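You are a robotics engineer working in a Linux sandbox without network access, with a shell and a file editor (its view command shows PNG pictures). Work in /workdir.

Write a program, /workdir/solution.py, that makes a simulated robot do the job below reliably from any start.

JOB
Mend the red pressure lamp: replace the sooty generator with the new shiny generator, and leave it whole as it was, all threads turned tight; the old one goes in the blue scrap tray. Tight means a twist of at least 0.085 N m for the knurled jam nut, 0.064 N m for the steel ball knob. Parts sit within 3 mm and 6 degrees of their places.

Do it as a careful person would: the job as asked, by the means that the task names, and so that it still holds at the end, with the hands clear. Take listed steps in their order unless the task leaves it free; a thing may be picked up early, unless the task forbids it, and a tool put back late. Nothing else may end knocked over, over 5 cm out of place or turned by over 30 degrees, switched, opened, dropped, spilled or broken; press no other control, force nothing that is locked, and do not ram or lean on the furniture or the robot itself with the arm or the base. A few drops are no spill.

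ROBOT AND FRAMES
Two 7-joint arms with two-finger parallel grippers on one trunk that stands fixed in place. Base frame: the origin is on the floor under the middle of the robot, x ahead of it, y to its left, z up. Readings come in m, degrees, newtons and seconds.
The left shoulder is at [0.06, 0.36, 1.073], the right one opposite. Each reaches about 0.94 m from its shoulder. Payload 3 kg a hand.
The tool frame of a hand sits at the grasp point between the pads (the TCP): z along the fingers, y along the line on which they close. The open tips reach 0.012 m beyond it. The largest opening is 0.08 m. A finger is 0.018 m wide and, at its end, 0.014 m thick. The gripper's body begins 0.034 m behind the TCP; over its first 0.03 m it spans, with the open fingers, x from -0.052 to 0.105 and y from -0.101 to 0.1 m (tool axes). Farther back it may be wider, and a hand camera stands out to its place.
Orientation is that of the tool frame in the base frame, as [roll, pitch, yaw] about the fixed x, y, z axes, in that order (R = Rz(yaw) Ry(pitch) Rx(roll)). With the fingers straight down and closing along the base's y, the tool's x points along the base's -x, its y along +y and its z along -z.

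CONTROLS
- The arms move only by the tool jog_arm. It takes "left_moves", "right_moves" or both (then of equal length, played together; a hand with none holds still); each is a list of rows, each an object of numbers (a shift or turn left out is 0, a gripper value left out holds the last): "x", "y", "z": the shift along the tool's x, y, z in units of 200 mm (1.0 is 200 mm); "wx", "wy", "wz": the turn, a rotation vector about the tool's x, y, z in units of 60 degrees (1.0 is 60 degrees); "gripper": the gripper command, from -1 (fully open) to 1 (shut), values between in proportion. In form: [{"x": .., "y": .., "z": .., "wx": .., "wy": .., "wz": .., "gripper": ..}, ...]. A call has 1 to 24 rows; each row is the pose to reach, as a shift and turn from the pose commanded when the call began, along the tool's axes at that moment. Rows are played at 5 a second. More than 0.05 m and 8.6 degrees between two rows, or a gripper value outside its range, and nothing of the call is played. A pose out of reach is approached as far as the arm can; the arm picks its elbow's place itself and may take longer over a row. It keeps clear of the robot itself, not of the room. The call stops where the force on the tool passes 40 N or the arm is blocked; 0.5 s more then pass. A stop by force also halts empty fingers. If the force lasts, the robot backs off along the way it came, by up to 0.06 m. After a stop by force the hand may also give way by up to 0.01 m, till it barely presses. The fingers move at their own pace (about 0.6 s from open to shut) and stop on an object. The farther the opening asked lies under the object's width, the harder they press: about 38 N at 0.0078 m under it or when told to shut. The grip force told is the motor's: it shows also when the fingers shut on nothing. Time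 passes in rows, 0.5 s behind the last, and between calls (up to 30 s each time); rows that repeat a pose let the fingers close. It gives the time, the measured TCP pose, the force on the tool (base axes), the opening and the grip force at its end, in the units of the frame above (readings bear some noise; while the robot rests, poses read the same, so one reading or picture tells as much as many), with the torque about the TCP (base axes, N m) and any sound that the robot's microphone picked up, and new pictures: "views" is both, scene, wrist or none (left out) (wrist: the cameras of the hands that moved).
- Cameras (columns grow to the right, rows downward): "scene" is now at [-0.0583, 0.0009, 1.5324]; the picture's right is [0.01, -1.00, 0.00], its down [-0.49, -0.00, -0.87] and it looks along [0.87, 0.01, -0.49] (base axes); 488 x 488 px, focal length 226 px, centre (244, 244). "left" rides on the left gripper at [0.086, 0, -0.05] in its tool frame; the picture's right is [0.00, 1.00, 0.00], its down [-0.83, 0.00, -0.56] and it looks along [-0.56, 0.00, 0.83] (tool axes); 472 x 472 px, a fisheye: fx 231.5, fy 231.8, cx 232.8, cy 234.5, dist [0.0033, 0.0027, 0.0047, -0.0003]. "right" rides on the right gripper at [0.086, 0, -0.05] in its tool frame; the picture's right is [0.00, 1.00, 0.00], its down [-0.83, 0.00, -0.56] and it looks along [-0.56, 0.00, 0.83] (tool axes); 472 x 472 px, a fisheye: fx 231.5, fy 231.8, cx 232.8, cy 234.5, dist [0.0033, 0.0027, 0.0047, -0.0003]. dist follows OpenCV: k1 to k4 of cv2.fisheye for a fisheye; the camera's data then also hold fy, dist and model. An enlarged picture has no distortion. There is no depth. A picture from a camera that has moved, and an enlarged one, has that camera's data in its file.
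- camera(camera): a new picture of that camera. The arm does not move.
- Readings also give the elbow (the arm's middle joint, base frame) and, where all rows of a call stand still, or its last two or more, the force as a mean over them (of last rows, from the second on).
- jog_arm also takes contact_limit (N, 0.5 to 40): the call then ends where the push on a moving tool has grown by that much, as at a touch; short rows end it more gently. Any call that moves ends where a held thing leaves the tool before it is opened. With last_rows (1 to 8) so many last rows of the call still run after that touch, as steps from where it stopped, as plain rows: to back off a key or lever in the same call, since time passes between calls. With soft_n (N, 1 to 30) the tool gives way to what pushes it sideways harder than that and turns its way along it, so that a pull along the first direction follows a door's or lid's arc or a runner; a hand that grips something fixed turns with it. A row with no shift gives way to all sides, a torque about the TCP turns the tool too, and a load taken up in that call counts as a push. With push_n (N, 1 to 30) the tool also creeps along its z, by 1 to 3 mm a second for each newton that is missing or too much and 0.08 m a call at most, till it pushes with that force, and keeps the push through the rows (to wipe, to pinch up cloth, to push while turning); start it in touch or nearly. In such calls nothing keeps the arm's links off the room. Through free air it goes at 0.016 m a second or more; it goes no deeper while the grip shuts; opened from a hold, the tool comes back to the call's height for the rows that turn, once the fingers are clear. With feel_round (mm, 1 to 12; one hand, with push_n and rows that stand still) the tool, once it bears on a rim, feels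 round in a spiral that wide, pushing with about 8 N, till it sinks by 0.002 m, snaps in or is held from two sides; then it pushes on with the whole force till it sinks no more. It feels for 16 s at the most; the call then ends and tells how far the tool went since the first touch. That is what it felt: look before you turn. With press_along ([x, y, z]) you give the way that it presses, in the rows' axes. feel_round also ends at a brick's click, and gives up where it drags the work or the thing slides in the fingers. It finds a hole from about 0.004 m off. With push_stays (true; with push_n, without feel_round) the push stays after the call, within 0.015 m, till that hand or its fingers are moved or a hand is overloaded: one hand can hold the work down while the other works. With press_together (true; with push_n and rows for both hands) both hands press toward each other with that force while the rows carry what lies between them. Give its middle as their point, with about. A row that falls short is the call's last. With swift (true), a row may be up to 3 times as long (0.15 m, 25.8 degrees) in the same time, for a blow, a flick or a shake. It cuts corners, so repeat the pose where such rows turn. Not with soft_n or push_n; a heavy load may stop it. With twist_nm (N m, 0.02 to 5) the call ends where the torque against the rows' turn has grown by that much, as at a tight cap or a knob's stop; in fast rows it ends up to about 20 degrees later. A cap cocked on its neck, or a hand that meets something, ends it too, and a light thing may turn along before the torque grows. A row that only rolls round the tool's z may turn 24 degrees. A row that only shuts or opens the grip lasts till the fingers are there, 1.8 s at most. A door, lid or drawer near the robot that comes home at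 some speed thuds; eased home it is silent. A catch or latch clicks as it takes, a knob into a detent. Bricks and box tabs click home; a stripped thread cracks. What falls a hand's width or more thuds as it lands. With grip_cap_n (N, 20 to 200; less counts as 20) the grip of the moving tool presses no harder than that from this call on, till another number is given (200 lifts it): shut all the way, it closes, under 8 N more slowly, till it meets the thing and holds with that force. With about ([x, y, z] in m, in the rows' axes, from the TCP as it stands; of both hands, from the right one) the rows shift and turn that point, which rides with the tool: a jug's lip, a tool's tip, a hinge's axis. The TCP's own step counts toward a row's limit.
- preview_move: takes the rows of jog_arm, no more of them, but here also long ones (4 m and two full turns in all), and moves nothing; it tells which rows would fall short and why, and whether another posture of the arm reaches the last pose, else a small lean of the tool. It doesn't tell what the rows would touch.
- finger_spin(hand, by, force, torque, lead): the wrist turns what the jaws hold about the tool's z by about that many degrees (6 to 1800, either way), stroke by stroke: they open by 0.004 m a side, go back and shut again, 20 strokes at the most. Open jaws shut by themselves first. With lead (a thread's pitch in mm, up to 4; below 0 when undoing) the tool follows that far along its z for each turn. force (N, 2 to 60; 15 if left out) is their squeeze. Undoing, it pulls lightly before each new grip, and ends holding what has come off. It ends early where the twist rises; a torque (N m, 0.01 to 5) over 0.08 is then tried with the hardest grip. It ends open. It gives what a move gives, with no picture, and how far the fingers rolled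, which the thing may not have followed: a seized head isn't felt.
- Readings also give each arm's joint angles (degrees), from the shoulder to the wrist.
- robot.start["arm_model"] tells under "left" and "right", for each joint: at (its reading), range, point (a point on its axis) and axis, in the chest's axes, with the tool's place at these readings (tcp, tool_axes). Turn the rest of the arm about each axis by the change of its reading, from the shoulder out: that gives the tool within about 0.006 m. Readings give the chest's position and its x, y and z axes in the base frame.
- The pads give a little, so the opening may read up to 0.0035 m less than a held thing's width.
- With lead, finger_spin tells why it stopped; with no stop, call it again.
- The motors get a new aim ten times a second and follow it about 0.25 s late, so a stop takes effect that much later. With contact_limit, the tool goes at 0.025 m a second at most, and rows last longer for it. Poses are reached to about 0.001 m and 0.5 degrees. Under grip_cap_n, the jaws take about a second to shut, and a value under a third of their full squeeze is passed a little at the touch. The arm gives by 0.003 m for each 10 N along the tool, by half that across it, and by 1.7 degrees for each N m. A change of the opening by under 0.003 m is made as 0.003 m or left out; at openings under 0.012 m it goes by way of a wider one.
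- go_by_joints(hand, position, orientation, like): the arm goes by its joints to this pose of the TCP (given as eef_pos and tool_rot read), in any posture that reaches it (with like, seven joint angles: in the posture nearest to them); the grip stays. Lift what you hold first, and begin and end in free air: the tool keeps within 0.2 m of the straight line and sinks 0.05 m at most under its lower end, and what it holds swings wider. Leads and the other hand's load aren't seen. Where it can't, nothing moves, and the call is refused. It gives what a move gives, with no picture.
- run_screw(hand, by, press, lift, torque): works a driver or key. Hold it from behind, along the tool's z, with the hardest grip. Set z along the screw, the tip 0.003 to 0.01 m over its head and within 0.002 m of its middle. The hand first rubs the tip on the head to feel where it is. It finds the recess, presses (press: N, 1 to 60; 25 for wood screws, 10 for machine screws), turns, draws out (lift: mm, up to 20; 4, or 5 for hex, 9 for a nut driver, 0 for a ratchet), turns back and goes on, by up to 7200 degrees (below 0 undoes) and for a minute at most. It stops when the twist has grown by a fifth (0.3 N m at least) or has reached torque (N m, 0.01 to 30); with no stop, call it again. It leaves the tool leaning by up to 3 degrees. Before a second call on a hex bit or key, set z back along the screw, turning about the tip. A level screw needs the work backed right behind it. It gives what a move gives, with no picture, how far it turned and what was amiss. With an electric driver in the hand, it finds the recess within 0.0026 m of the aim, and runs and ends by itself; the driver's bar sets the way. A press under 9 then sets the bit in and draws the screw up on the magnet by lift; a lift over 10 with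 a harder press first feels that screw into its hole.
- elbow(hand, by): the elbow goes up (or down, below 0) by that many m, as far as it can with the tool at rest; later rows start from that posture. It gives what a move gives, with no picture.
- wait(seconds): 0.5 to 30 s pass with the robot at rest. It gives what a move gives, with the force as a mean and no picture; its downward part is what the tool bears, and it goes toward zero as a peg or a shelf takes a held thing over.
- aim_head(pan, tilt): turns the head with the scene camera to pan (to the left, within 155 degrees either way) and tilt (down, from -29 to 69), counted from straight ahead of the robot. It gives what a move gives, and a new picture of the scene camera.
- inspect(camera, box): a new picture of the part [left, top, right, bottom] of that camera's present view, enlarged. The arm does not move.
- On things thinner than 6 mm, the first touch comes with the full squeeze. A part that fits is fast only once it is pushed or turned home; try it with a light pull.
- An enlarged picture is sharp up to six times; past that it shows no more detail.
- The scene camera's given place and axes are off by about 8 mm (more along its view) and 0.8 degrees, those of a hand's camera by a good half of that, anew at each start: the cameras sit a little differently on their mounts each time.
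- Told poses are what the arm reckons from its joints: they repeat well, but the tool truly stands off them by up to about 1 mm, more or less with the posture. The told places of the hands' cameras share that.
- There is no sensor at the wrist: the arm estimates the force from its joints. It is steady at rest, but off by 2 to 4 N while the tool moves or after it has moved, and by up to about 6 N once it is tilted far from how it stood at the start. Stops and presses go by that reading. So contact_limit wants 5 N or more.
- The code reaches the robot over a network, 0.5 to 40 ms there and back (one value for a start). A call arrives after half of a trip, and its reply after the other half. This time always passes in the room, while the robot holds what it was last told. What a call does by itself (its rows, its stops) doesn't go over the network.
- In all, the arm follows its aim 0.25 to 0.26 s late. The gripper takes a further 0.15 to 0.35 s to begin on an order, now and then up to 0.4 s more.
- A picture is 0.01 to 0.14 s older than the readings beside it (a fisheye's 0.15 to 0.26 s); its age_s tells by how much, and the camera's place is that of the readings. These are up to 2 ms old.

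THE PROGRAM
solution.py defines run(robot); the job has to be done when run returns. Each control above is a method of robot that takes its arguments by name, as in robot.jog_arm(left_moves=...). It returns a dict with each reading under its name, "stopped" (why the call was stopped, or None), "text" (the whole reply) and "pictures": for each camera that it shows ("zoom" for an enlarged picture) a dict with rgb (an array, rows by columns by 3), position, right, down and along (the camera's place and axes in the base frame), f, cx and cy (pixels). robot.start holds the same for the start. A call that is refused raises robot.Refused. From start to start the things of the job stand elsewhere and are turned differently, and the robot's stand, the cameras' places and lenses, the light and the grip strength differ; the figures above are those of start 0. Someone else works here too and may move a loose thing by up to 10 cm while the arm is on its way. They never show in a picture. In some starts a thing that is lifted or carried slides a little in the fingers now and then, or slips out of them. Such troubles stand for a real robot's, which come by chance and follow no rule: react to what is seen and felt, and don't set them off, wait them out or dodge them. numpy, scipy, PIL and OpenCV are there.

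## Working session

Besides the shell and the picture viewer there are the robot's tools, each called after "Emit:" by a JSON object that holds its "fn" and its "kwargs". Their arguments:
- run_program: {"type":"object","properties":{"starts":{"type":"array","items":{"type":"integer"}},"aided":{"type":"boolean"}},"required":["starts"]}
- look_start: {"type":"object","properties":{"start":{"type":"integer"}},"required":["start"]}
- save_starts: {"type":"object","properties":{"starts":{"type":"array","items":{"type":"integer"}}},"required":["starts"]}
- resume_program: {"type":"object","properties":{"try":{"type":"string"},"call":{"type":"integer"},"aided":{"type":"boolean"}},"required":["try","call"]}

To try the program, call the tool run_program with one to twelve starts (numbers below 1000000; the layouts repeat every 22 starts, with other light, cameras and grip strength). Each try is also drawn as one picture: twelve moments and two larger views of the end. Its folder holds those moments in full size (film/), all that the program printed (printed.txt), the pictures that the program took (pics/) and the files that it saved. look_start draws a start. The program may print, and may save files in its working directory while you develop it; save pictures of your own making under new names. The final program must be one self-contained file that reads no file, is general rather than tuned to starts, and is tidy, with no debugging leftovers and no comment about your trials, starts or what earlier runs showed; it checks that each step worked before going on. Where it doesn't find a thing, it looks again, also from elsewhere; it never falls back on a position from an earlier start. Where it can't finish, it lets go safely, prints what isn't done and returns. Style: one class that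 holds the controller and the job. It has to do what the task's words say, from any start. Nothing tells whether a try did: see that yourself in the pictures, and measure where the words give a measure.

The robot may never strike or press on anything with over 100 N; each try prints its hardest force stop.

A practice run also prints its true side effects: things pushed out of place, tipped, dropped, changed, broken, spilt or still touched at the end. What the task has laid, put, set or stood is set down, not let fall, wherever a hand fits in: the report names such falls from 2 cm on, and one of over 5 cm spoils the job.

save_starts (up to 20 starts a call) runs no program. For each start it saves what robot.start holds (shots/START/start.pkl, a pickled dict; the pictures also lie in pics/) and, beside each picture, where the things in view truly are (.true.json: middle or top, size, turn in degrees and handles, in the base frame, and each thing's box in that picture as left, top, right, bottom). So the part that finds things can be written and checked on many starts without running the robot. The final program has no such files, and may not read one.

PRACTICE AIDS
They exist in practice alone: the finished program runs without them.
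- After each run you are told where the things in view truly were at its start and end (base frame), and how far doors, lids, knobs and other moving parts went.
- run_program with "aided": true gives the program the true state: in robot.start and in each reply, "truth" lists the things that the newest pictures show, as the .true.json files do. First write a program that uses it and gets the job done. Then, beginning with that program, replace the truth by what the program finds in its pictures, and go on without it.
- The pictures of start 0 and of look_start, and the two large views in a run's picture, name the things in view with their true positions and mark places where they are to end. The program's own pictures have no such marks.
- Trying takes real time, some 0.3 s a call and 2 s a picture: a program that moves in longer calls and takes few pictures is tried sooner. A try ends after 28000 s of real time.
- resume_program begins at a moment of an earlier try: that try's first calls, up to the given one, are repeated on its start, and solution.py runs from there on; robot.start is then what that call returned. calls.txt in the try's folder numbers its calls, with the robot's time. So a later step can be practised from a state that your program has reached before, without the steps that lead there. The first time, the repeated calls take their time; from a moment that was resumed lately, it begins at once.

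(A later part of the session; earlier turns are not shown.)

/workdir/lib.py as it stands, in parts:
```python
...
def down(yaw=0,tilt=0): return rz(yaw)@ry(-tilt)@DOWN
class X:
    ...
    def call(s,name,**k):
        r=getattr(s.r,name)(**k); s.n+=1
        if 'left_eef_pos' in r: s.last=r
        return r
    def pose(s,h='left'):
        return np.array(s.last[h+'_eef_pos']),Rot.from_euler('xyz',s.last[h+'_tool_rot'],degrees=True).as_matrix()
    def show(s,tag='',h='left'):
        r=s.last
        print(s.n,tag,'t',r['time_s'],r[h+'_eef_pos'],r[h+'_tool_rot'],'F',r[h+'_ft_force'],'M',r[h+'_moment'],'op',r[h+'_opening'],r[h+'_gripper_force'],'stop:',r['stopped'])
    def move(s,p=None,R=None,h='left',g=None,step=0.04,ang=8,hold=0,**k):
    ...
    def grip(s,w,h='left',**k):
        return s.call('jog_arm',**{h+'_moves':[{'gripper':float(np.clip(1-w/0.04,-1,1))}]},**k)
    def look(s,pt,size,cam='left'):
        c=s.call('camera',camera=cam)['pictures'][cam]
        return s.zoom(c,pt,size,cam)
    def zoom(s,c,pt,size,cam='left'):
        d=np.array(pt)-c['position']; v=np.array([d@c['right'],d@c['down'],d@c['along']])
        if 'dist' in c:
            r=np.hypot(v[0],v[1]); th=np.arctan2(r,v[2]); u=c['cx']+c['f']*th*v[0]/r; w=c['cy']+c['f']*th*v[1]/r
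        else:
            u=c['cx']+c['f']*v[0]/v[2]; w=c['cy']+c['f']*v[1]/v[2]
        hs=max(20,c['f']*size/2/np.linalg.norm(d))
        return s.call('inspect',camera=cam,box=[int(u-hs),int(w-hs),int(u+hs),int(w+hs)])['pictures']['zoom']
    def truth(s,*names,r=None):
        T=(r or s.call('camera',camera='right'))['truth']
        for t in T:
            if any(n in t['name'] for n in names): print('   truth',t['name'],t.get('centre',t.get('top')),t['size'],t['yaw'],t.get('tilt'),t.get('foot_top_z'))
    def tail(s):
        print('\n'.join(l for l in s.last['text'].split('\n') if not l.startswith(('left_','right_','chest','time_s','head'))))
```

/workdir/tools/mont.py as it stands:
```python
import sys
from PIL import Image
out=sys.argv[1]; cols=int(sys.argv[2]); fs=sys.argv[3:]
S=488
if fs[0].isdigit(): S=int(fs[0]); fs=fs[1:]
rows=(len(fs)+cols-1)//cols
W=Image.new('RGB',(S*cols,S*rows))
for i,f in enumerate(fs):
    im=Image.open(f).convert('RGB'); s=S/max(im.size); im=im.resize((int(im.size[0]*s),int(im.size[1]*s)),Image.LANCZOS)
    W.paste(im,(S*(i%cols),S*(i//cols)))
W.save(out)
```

View /tmp/a.png

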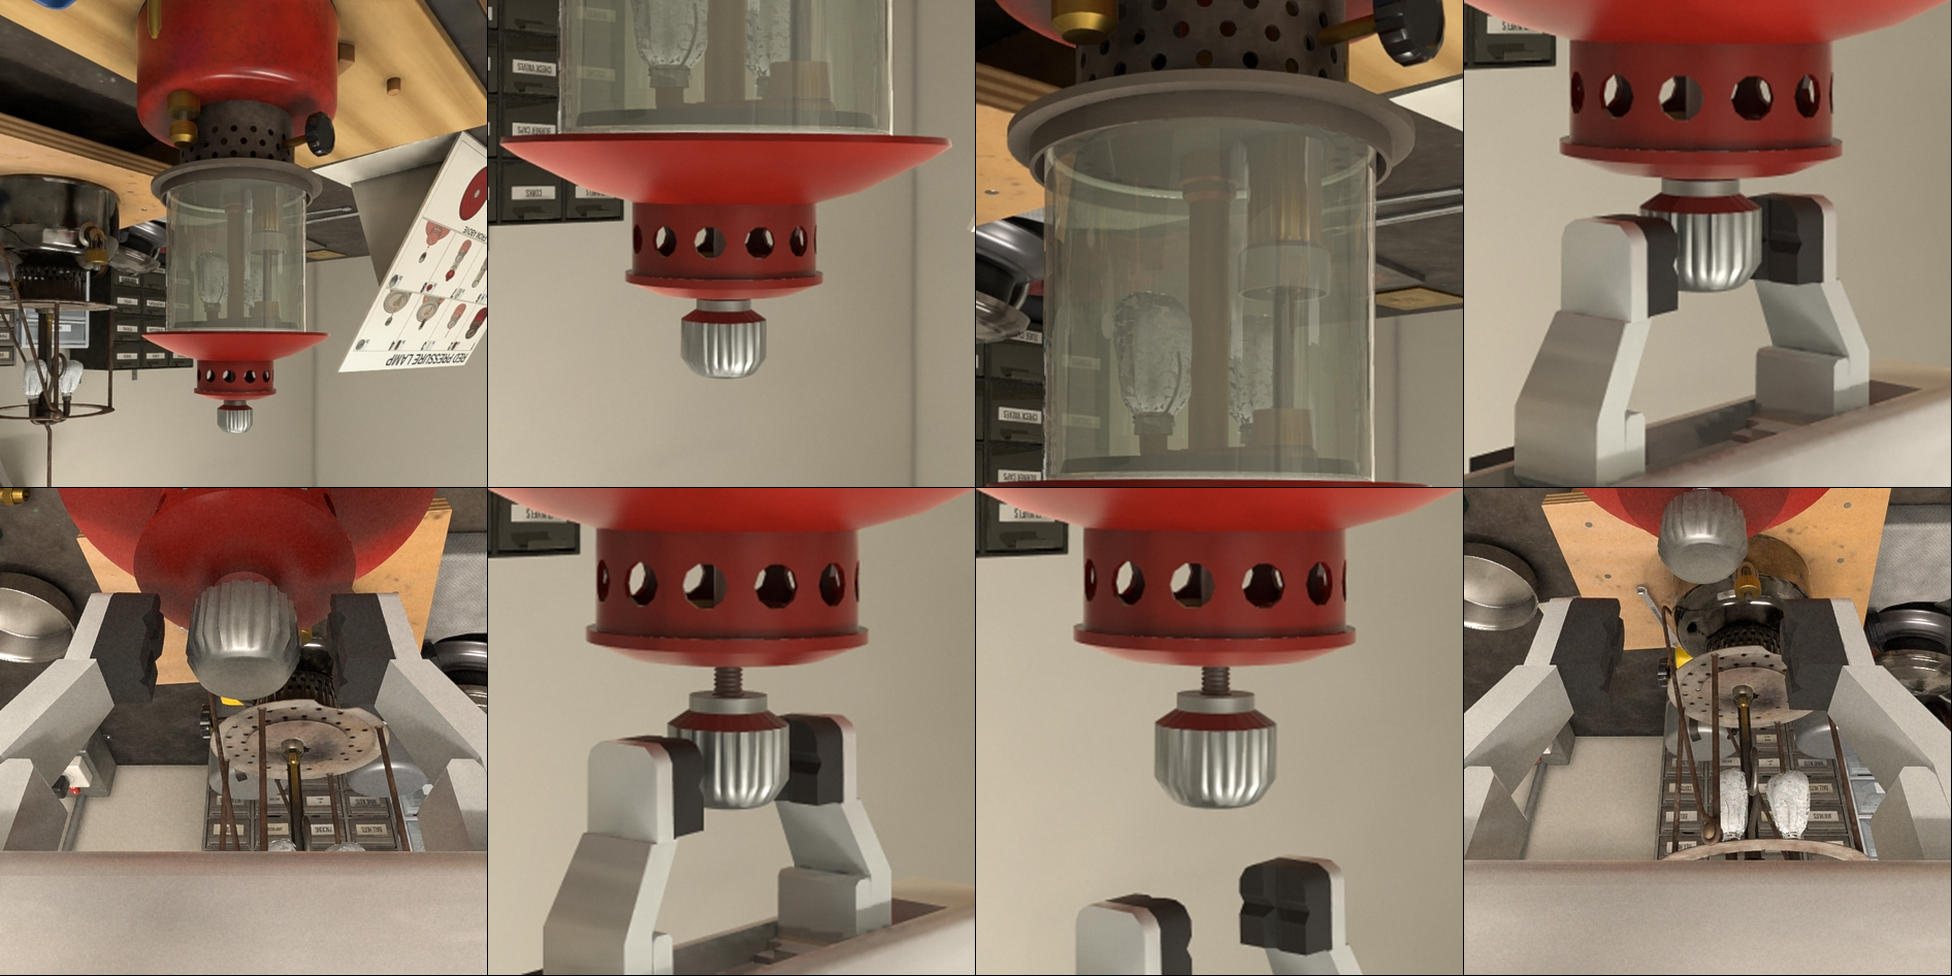

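```bash
cd /workdir; sed -i 's/im=Image.open(f).convert(.RGB.);/im=Image.open(f).convert("RGB"); im=im.rotate(180) if __import__("os").environ.get("ROT") else im;/' tools/mont.py; cat > solution.py <<'E'
import sys; sys.path.insert(0,'/workdir')
from lib import *
def run(robot):
    x=X(robot)
    L=np.array([0.755,0.11,0])
    x.move(L+[0,0.001,1.115],down(0)); x.show()
    for i in range(6):
        x.call('finger_spin',hand='left',by=-360,lead=-1.0); x.show(); x.tail()
        x.truth('knob')
        if x.last['left_gripper_force']>3: break
    x.look(L+[0,0,1.11],0.08,'right')
    x.move(x.pose()[0]+[0,0,0.02]); x.show()
    x.look(L+[0,0,1.11],0.08,'right')
    x.look(x.pose()[0],0.08,'left')
    x.truth('knob')
E
```

```text
(no output)
```

Emit:
{"fn": "resume_program", "kwargs": {"try": "runs/006_start2", "call": 24, "aided": true}}

```text
start 2: the program ran to its end; ended at 231 s after 11 calls; force stops 0; side effects: rl ball nut is still touched; picture: runs/007_start2/film.png
truly, at the start (base frame, m): shiny generator middle [0.695, -0.025, 0.877], turned -90.0 degrees; preheater cup middle [0.728, 0.11, 0.984], turned -90.0 degrees; dusty glass globe middle [0.755, 0.11, 0.995], turned -90.0 degrees; red enamel hood middle [0.755, 0.11, 1.064], turned -90.0 degrees; knurled jam nut middle [0.728, 0.11, 0.963], turned -90.0 degrees; tarnished burner middle [0.742, 0.11, 1.024], turned -90.0 degrees; steel ball knob middle [0.755, 0.11, 1.103], turned -90.0 degrees; scrap top [0.761, -0.067, 0.836], turned 93.0 degrees
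truly, at the end (base frame, m): shiny generator middle [0.695, -0.025, 0.877], turned -90.0 degrees; preheater cup middle [0.728, 0.111, 0.984], turned -89.0 degrees; dusty glass globe middle [0.755, 0.111, 0.995], turned -89.0 degrees; red enamel hood middle [0.755, 0.111, 1.064], turned -89.0 degrees; knurled jam nut middle [0.728, 0.111, 0.963], turned -89.0 degrees; tarnished burner middle [0.742, 0.111, 1.024], turned -89.0 degrees; steel ball knob middle [0.754, 0.112, 1.135], turned 158.0 degrees; sooty generator middle [0.728, 0.111, 0.989], turned -89.0 degrees; scrap top [0.761, -0.067, 0.836], turned 93.0 degrees; red lamp fount middle [0.754, 0.111, 0.896], turned -89.0 degrees; filler cap middle [0.963, 0.147, 0.968], turned -90.0 degrees; looped generator tube middle [1.03, 0.146, 1.069], turned -90.0 degrees; right mantle holder middle [1.051, 0.129, 1.112], turned to -0.0 degrees (shut 0.0, open 8.0); lantern mantle middle [1.051, 0.131, 1.088], turned -90.0 degrees; left mantle holder middle [1.051, 0.172, 1.112], turned to 0.0 degrees (shut 0.0, open 8.0); lantern mantle middle [1.051, 0.174, 1.089], turned -90.0 degrees
truly, parts that move: fuel valve wheel turns from 0 (shut) to 180 (open) degrees: 0 at the start, 0 to 0 on the way, 0 at the end; right mantle holder turns from 0 (shut) to 8 (open) degrees: -0 at the start, -0 to -0 on the way, -0 at the end; left mantle holder turns from 0 (shut) to 8 (open) degrees: 0 at the start, 0 to 0 on the way, 0 at the end
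1  t 211.2 [0.7552, 0.1116, 1.1152] [-179.9, 0.1, -179.6] F [2.1, -0.2, -1.6] M [0.21, 0.09, 0.22] op 0.0378 0.2 stop: None
2  t 229.9 [0.755, 0.1115, 1.1203] [-179.9, -0.1, -99.5] F [0.0, 0.6, 0.1] M [0.16, -0.03, 0.04] op 0.024 19.0 stop: it has come off its thread and is still held
fingers rolled: -260.0
strokes: 2
stopped: it has come off its thread and is still held
   truth steel ball knob [0.755, 0.111, 1.115] [0.025, 0.025, 0.023] 158.0 1 [1.103, 1.126]
6  t 231.2 [0.7544, 0.1119, 1.1406] [-179.9, -0.1, -99.5] F [-1.3, 1.4, -0.4] M [-0.14, -0.19, 0.21] op 0.0238 37.4 stop: None
   truth steel ball knob [0.754, 0.112, 1.135] [0.025, 0.025, 0.023] 158.0 1 [1.123, 1.147]
```

```bash
cd /workdir; cat > tools/ortho.py <<'E'
import sys,json,numpy as np,cv2
from PIL import Image
def load(f):
    c=json.load(open(f.replace('.png','.json'))); c={k:(np.array(v) if isinstance(v,list) else v) for k,v in c.items()}
    c['rgb']=np.array(Image.open(f).convert('RGB')); return c
def proj(c,P):
    d=P-c['position']; x,y,z=d@c['right'],d@c['down'],d@c['along']
    if 'dist' in c:
        r=np.hypot(x,y); t=np.arctan2(r,z); k=c['dist']; td=t*(1+k[0]*t**2+k[1]*t**4+k[2]*t**6+k[3]*t**8)
        return c['cx']+c['f']*td*x/r, c['cy']+c['fy']*td*y/r
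    return c['cx']+c['f']*x/z, c['cy']+c['f']*y/z
def ortho(c,L,z,xr=(-.2,.3),yr=(-.45,.45),s=0.0006,grid=True):
    xs=np.arange(xr[1],xr[0],-s); ys=np.arange(yr[1],yr[0],-s)
    X,Y=np.meshgrid(xs,ys,indexing='ij')
    u,v=proj(c,np.stack([X+L[0],Y+L[1],X*0+z],-1))
    im=cv2.remap(c['rgb'],u.astype('f4'),v.astype('f4'),cv2.INTER_CUBIC)
    if grid:
      for g in np.arange(-.5,.5,.05):
        i=int(round((xr[1]-g)/s)); j=int(round((yr[1]-g)/s))
        if 0<=i<im.shape[0]: im[i,::4]=(0,255,255); cv2.putText(im,'%.2f'%g,(0,i),0,.4,(255,255,0))
        if 0<=j<im.shape[1]: im[::4,j]=(0,255,255); cv2.putText(im,'%.2f'%g,(j,12),0,.4,(255,255,0))
    return im
if __name__=='__main__':
    L=[float(sys.argv[1]),float(sys.argv[2])]
    Image.fromarray(np.vstack([ortho(load(f),L,float(sys.argv[3])) for f in sys.argv[4:]])).save('/tmp/a.png')
E
python3 tools/ortho.py 0.755 0.11 0.834 runs/005_start2/pics/010_left.png runs/005_start2/pics/015_left.png
```

```text
(no output)
```

View /tmp/a.png

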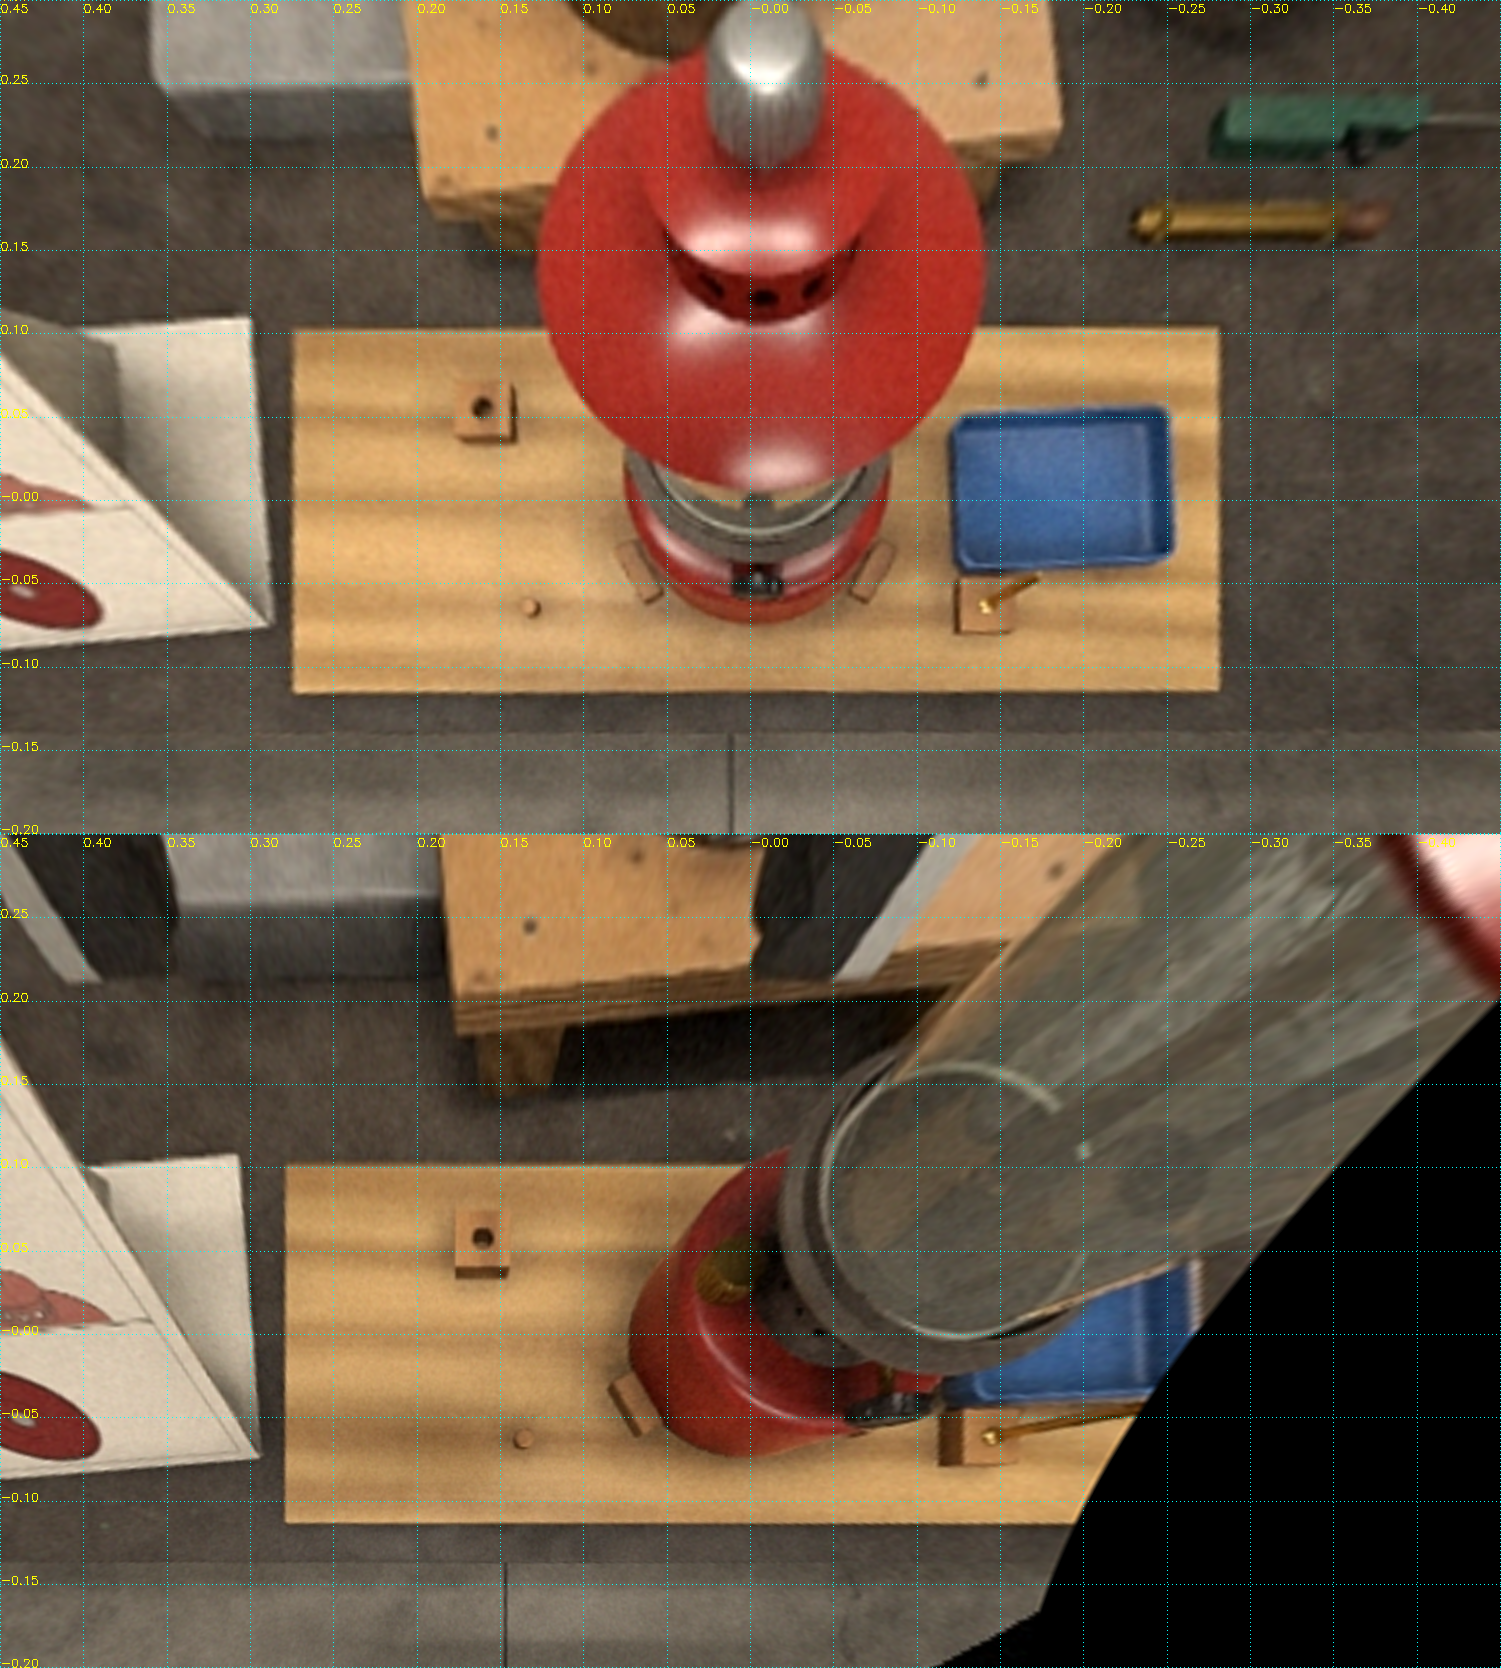

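```bash
cd /workdir; cat runs/007_start2/calls.txt | tail -13; cat > solution.py <<'E'
import sys; sys.path.insert(0,'/workdir')
from lib import *
def run(robot):
    x=X(robot)
    L=np.array([0.755,0.11,0])
    x.look(L+[0,0,1.1],0.06,'right')
    x.move(L+[-0.085,0.20,1.14],down(45)); x.show()
    x.move(L+[-0.085,0.20,0.87],down(45)); x.show()
    x.move(L+[-0.085,0.20,0.84],down(45),contact_limit=5,step=0.003); x.show(); x.tail()
    x.grip(0.04); x.move(x.pose()[0]+[0,0,0.05]); x.truth('knob',r=x.call('camera',camera='left'))
    x.move(L+[-0.085,0.20,1.14],down(0),g=-1); x.show()
    x.move(L+[0,0,1.14],down(0)); x.show()
    x.look(L+[0,0,1.09],0.07,'left')
    x.move(L+[0,0,1.082],down(0)); x.show()
    x.grip(0.0,grip_cap_n=25); x.show()
    x.look(L+[0,0,1.08],0.14,'right')
    x.move(L+[0,0,1.16],step=0.01); x.show()
    x.look(L+[0,0,1.08],0.2,'right')
    x.look(L+[0,0,1.14],0.14,'left')
    x.truth('hood','globe','burner')
    x.move(L+[0.0,0.215,1.16],down(45)); x.show()
    x.move(L+[0.0,0.215,0.90],down(45)); x.show()
E
```

```text
23 176.3 s camera
24 210.4 s finger_spin
25 211.2 s jog_arm
26 229.9 s finger_spin
27 229.9 s camera
28 230.0 s camera
29 230.0 s inspect
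30 231.2 s jog_arm
31 231.2 s camera
32 231.2 s inspect
33 231.2 s camera
34 231.2 s inspect
35 231.2 s camera
```

Emit:
{"fn": "resume_program", "kwargs": {"try": "runs/007_start2", "call": 30, "aided": true}}

```text
start 2: the program ran to its end; ended at 252 s after 24 calls; force stops 0; side effects: rl hood is still touched; picture: runs/008_start2/film.png
truly, at the start (base frame, m): shiny generator middle [0.695, -0.025, 0.877], turned -90.0 degrees; preheater cup middle [0.728, 0.11, 0.984], turned -90.0 degrees; dusty glass globe middle [0.755, 0.11, 0.995], turned -90.0 degrees; red enamel hood middle [0.755, 0.11, 1.064], turned -90.0 degrees; knurled jam nut middle [0.728, 0.11, 0.963], turned -90.0 degrees; tarnished burner middle [0.742, 0.11, 1.024], turned -90.0 degrees; steel ball knob middle [0.755, 0.11, 1.103], turned -90.0 degrees; scrap top [0.761, -0.067, 0.836], turned 93.0 degrees
truly, at the end (base frame, m): shiny generator middle [0.695, -0.025, 0.877], turned -90.0 degrees; preheater cup middle [0.728, 0.111, 0.984], turned -89.0 degrees; dusty glass globe middle [0.755, 0.111, 0.995], turned -89.0 degrees; red enamel hood middle [0.756, 0.327, 0.881], turned -44.0 degrees; knurled jam nut middle [0.728, 0.111, 0.963], turned -89.0 degrees; tarnished burner middle [0.742, 0.111, 1.024], turned -89.0 degrees; steel ball knob middle [0.67, 0.309, 0.843], turned 122.0 degrees; sooty generator middle [0.728, 0.111, 0.989], turned -89.0 degrees; scrap top [0.761, -0.067, 0.836], turned 93.0 degrees; red lamp fount middle [0.754, 0.111, 0.896], turned -89.0 degrees; repair board middle [0.755, 0.11, 0.833], turned -90.0 degrees; filler cap middle [0.963, 0.147, 0.968], turned -90.0 degrees; lamp repair leaflet middle [0.765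, 0.625, 0.953], turned -85.0 degrees; hard foam pad middle [1.08, 0.372, 0.84], turned -90.0 degrees; blue scrap tray middle [0.761, -0.067, 0.843], turned 93.0 degrees; pressure lantern middle [1.04, 0.15, 1.052], turned -90.0 degrees
truly, parts that move: fuel valve wheel turns from 0 (shut) to 180 (open) degrees: 0 at the start, 0 to 0 on the way, 0 at the end; left mantle holder turns from 0 (shut) to 8 (open) degrees: 0 at the start, 0 to 0 on the way, 0 at the end
3  t 233.1 [0.6698, 0.3107, 1.1397] [-180.0, -0.1, -134.6] F [1.6, 0.8, -0.7] M [0.06, 0.04, 0.16] op 0.0238 38.3 stop: None
4  t 235.0 [0.6713, 0.3098, 0.8707] [-179.9, 0.0, -135.1] F [-0.7, -0.4, 1.0] M [0.16, -0.21, 0.16] op 0.0238 38.0 stop: None
5  t 237.5 [0.6705, 0.3095, 0.8493] [-180.0, -0.1, -135.1] F [0.0, -1.7, 0.3] M [0.35, -0.2, 0.1] op 0.0238 37.8 stop: stopped in row 10 (left hand): the force on the tool changed by as much as was asked; the commanded pose now lies on the row's line, as far along as the tool got
left joints allow a turn about the tool's z of: [290.0, -100.0]
stopped in row 10 (left hand): the force on the tool changed by as much as was asked; the commanded pose now lies on the row's line, as far along as the tool got
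   truth steel ball knob [0.67, 0.309, 0.843] [0.025, 0.025, 0.023] 122.0 0 [0.832, 0.855]
9  t 241.5 [0.6696, 0.3096, 1.1398] [-180.0, 0.0, 179.7] F [1.6, 0.1, -2.3] M [0.15, 0.08, 0.16] op 0.0799 0.0 stop: None
10  t 243.5 [0.7556, 0.1092, 1.1388] [179.8, 0.0, 180.0] F [2.0, -0.2, 0.0] M [0.08, 0.1, 0.24] op 0.0799 0.1 stop: None
13  t 244.4 [0.7541, 0.1097, 1.0828] [179.9, 0.0, -179.9] F [0.1, -0.4, 0.6] M [0.25, -0.04, 0.07] op 0.0799 0.1 stop: None
14  t 246.1 [0.7545, 0.1101, 1.0832] [179.9, 0.1, -179.9] F [1.2, -1.5, 1.9] M [0.18, 0.19, 0.02] op 0.0575 22.6 stop: None
17  t 248.3 [0.7551, 0.1104, 1.1587] [179.9, 0.0, -179.9] F [0.1, -1.6, 0.0] M [0.41, -0.01, 0.12] op 0.0575 22.5 stop: None
   truth dusty glass globe [0.755, 0.111, 0.995] [0.098, 0.098, 0.1] -89.0 0 [0.945, 1.045]
   truth red enamel hood [0.756, 0.11, 1.14] [0.131, 0.131, 0.053] -89.0 0 [1.114, 1.167]
   truth tarnished burner [0.742, 0.111, 1.024] [0.075, 0.046, 0.158] -89.0 0 [0.945, 1.103]
23  t 250.1 [0.7548, 0.3248, 1.1603] [-179.7, -0.2, -134.9] F [1.0, 0.3, -0.3] M [0.2, 0.06, 0.09] op 0.0575 22.6 stop: None
24  t 252.0 [0.7553, 0.3265, 0.9001] [-179.9, 0.2, -135.0] F [1.7, -0.9, 1.6] M [0.27, 0.16, 0.12] op 0.0575 22.8 stop: None
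```

```bash
cd /workdir; R=runs/008_start2; ROT=1 python3 tools/mont.py /tmp/a.png 4 runs/007_start2/pics/*zoom.png $R/pics/*zoom.png; tail -3 $R/calls.txt
```

```text
52 248.4 s camera
53 250.1 s jog_arm
54 252.0 s jog_arm
```

View /tmp/a.png

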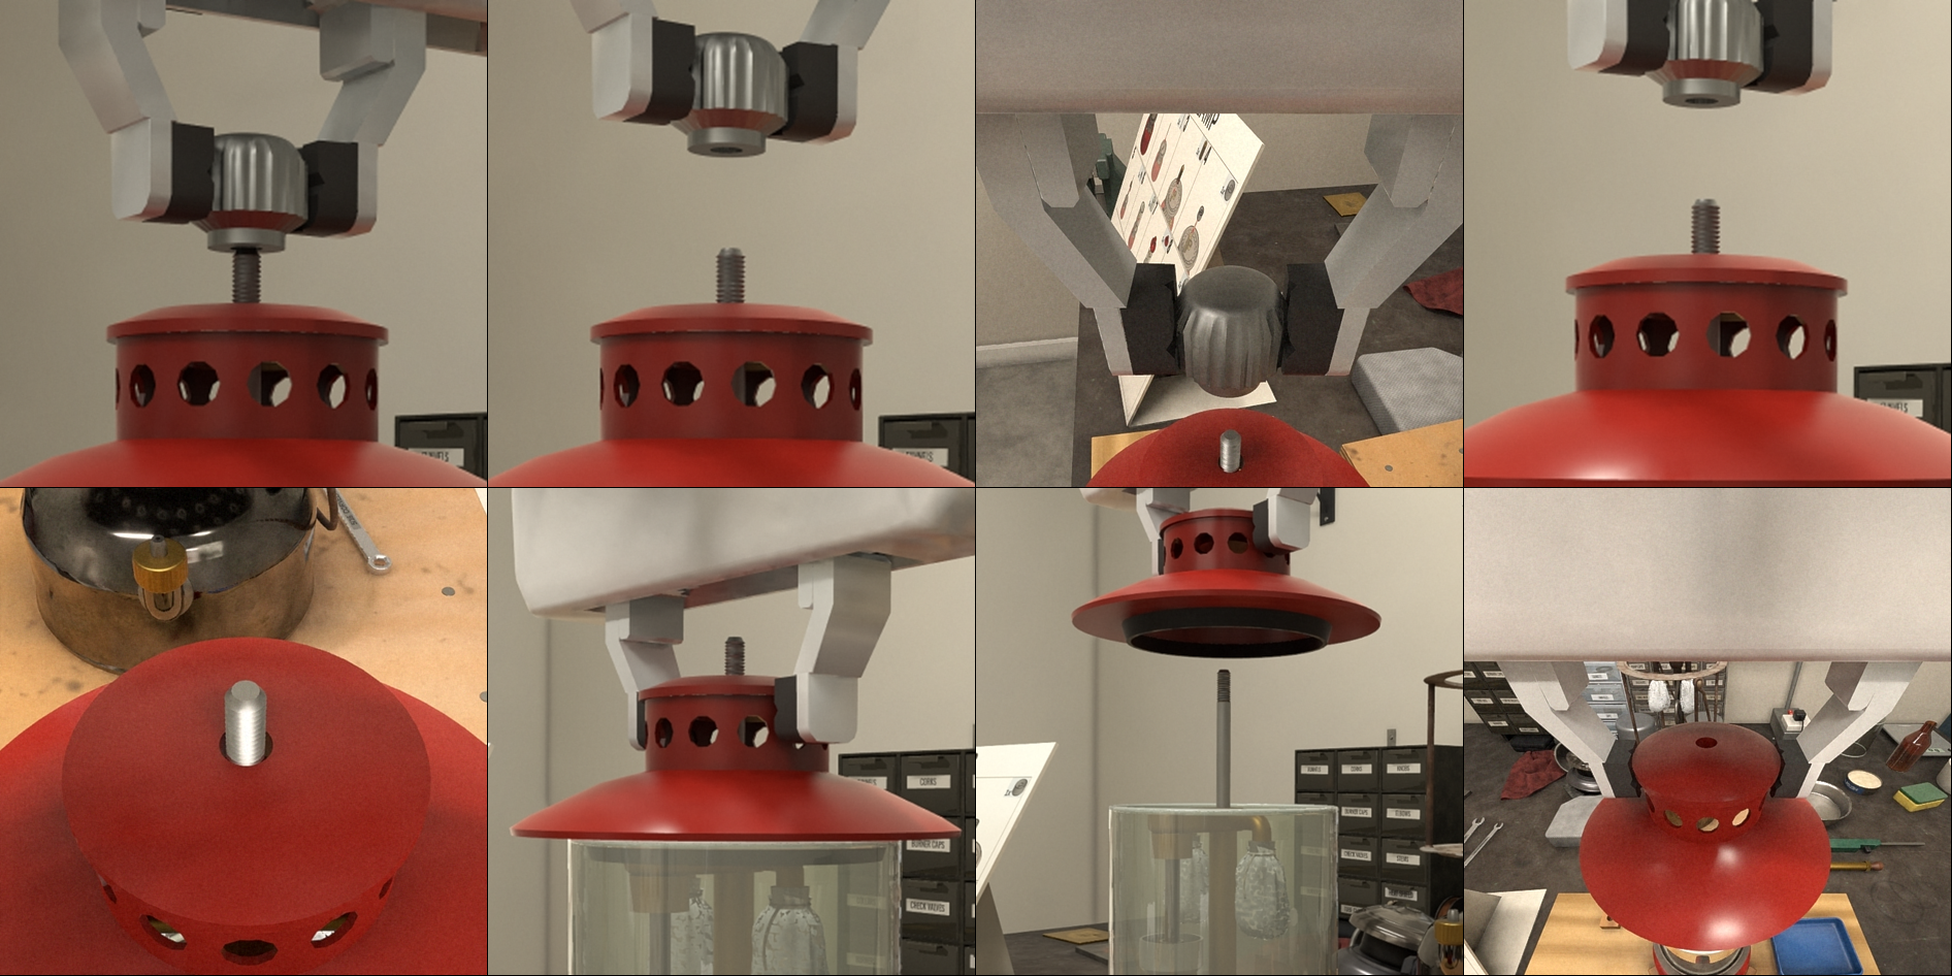

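```bash
cd /workdir; cat > solution.py <<'E'
import sys; sys.path.insert(0,'/workdir')
from lib import *
def run(robot):
    x=X(robot)
    L=np.array([0.755,0.11,0])
    x.move(L+[-0.005,0.226,0.90],down(45)); x.show()
    x.move(L+[-0.005,0.226,0.87],down(45),contact_limit=5,step=0.003); x.show()
    x.grip(0.08); x.move(x.pose()[0]+[0,0,0.05]); x.truth('hood',r=x.call('camera',camera='left'))
    x.move(L+[-0.005,0.2,1.16],down(0)); x.show()
    x.move(L+[0.06,0.0,1.16],down(0,35)); x.show()
    x.move(L+[0.03,0.0,1.15],down(0,0)); x.show()
    x.look(L+[0,0,1.03],0.14,'left')
    x.move(L+[-0.04,0.0,1.15],down(0,0)); x.show()
    x.look(L+[0,0,1.03],0.16,'left')
    x.look(L+[0,0,1.04],0.13,'right')
    x.move(L+[0.0,0.0,1.15],down(80,0)); x.show()
    x.look(L+[0,0,1.03],0.14,'left')
E
```

```text
(no output)
```

Emit:
{"fn": "resume_program", "kwargs": {"try": "runs/008_start2", "call": 54, "aided": true}}

```text
start 2: the program ran to its end; ended at 266 s after 18 calls; force stops 0; side effects: none; picture: runs/009_start2/film.png
truly, at the start (base frame, m): shiny generator middle [0.695, -0.025, 0.877], turned -90.0 degrees; preheater cup middle [0.728, 0.11, 0.984], turned -90.0 degrees; dusty glass globe middle [0.755, 0.11, 0.995], turned -90.0 degrees; red enamel hood middle [0.755, 0.11, 1.064], turned -90.0 degrees; knurled jam nut middle [0.728, 0.11, 0.963], turned -90.0 degrees; tarnished burner middle [0.742, 0.11, 1.024], turned -90.0 degrees; steel ball knob middle [0.755, 0.11, 1.103], turned -90.0 degrees; scrap top [0.761, -0.067, 0.836], turned 93.0 degrees
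truly, at the end (base frame, m): shiny generator middle [0.695, -0.025, 0.877], turned -90.0 degrees; preheater cup middle [0.728, 0.111, 0.984], turned -89.0 degrees; dusty glass globe middle [0.755, 0.111, 0.995], turned -89.0 degrees; red enamel hood middle [0.751, 0.336, 0.858], turned -44.0 degrees; knurled jam nut middle [0.728, 0.111, 0.963], turned -89.0 degrees; tarnished burner middle [0.742, 0.111, 1.024], turned -89.0 degrees; steel ball knob middle [0.67, 0.309, 0.843], turned 122.0 degrees; sooty generator middle [0.728, 0.111, 0.989], turned -89.0 degrees; scrap top [0.761, -0.067, 0.836], turned 93.0 degrees; red lamp fount middle [0.754, 0.111, 0.896], turned -89.0 degrees; filler cap middle [0.963, 0.147, 0.968], turned -90.0 degrees; looped generator tube middle [1.03, 0.146, 1.069], turned -90.0 degrees; lantern mantle middle [1.051, 0.131, 1.088], turned -90.0 degrees; left mantle holder middle [1.051, 0.172, 1.112], turned to 0.0 degrees (shut 0.0, open 8.0); lantern mantle middle [1.051, 0.174, 1.089], turned -90.0 degrees; generator jam nut middle [1.042, 0.144, 1.023], turned to 0.0 degrees (shut 0.0, open 1440.0)
truly, parts that move: left mantle holder turns from 0 (shut) to 8 (open) degrees: 0 at the start, 0 to 0 on the way, 0 at the end; generator jam nut turns from 0 (shut) to 1440 (open) degrees: 0 at the start, 0 to 0 on the way, 0 at the end; fuel valve wheel turns from 0 (shut) to 180 (open) degrees: 0 at the start, 0 to 0 on the way, 0 at the end; lantern bail turns from 0 (shut) to 160 (open) degrees: -0 at the start, -0 to -0 on the way, -0 at the end
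1  t 252.9 [0.7494, 0.3359, 0.8995] [179.6, 0.1, -135.0] F [1.2, 1.0, -0.6] M [0.13, 0.05, 0.0] op 0.0575 23.2 stop: None
2  t 255.4 [0.7504, 0.3356, 0.8772] [-180.0, 0.1, -135.0] F [1.9, 1.1, 0.9] M [-0.11, 0.16, 0.19] op 0.0575 22.9 stop: stopped in row 10 (left hand): the force on the tool changed by as much as was asked; the commanded pose now lies on the row's line, as far along as the tool got
   truth red enamel hood [0.751, 0.336, 0.858] [0.131, 0.131, 0.053] -44.0 0 [0.832, 0.885]
6  t 258.9 [0.7507, 0.3114, 1.1592] [180.0, 0.0, -179.9] F [0.7, -1.4, 0.2] M [0.34, -0.07, 0.23] op 0.0799 0.1 stop: None
7  t 260.6 [0.814, 0.1102, 1.1608] [-179.8, 34.4, -179.9] F [-0.5, 0.5, 1.3] M [0.17, -0.08, 0.14] op 0.0799 0.0 stop: None
8  t 262.2 [0.79, 0.1091, 1.1507] [-180.0, 5.8, 179.7] F [0.5, 1.0, 0.3] M [-0.02, -0.07, 0.05] op 0.0799 0.0 stop: None
11  t 263.5 [0.7143, 0.1102, 1.1492] [180.0, -0.2, -179.8] F [0.9, 0.4, 1.0] M [0.14, -0.12, 0.06] op 0.0799 0.0 stop: None
16  t 266.0 [0.7552, 0.11, 1.1504] [-179.9, -0.1, -99.8] F [0.9, 0.7, 0.9] M [0.13, -0.13, 0.2] op 0.0799 0.1 stop: None
```

```bash
cd /workdir; R=$(ls -d runs/* | tail -1); ROT=1 python3 tools/mont.py /tmp/a.png 2 800 $R/pics/*zoom.png; tail -3 $R/calls.txt
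```

```text
70 266.0 s jog_arm
71 266.0 s camera
72 266.0 s inspect
```

View /tmp/a.png

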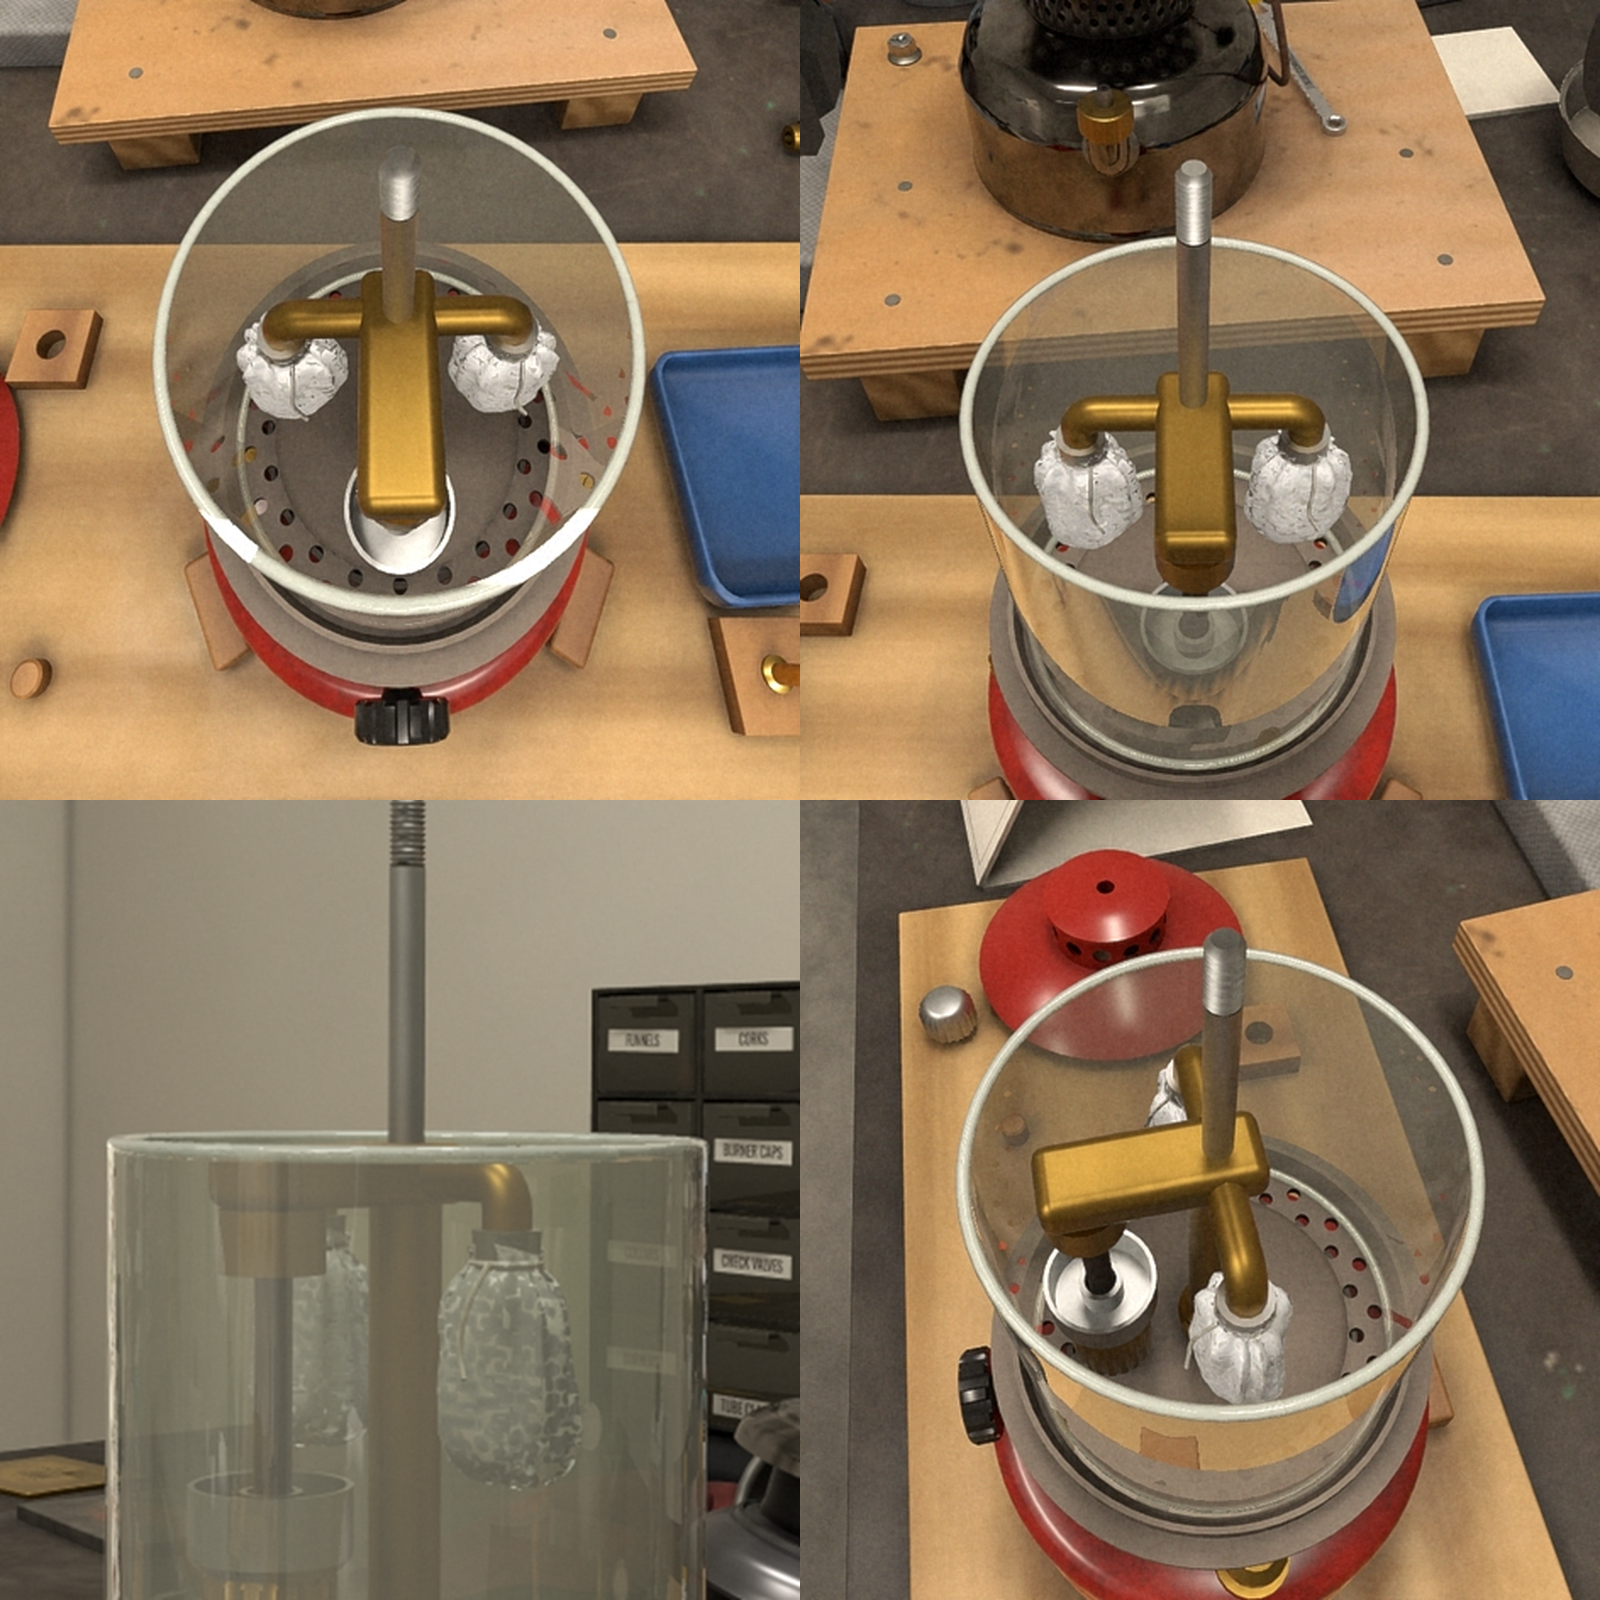

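```bash
cd /workdir; cat > solution.py <<'E'
import sys; sys.path.insert(0,'/workdir')
from lib import *
def run(robot):
    x=X(robot)
    L=np.array([0.755,0.1105,0])
    x.move(L+[-0.015,0.13,1.14],down(-90)); x.show()
    x.move(L+[-0.015,0.13,0.86],down(-90),contact_limit=10); x.show()
    x.move(L+[-0.015,0.13,0.84],down(-90),contact_limit=5,step=0.003); x.show()
    x.grip(0.04); x.move(L+[-0.015,0.13,1.14]); x.show()
    x.move(L+[0,0,1.14],down(-45),g=-1); x.show()
    x.move(L+[0,0,1.082],down(-45)); x.show()
    x.grip(0.0,grip_cap_n=25); x.show()
    x.move(L+[0,0,1.16],step=0.01); x.show()
    x.move(L+[-0.047,0.22,1.16],down(-70)); x.show()
    x.move(L+[-0.047,0.22,0.89],down(-70),contact_limit=10); x.show()
    x.move(L+[-0.047,0.22,0.87],down(-70),contact_limit=5,step=0.003); x.show()
    x.grip(0.08); x.move(L+[-0.047,0.22,1.15]); x.show(); x.truth('hood','knob',r=x.call('camera',camera='left'))
    G=L+[0.0336,0.0336,1.042]
    x.move(G+[0,0,0.09],down(-45,45),g=0.65); x.show()
    x.move(G+[0,0,0.02],down(-45,45),contact_limit=6); x.show()
    x.move(G,down(-45,45),contact_limit=6); x.show()
    x.look(G,0.2,'right')
    x.look(G,0.15,'left')
    x.grip(0.0,grip_cap_n=30); x.show()
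    x.truth('globe','burner')
    x.move(G+[0,0,0.03],step=0.005); x.show()
    x.truth('globe','burner')
    x.look(G,0.25,'right')
E
```

```text
(no output)
```

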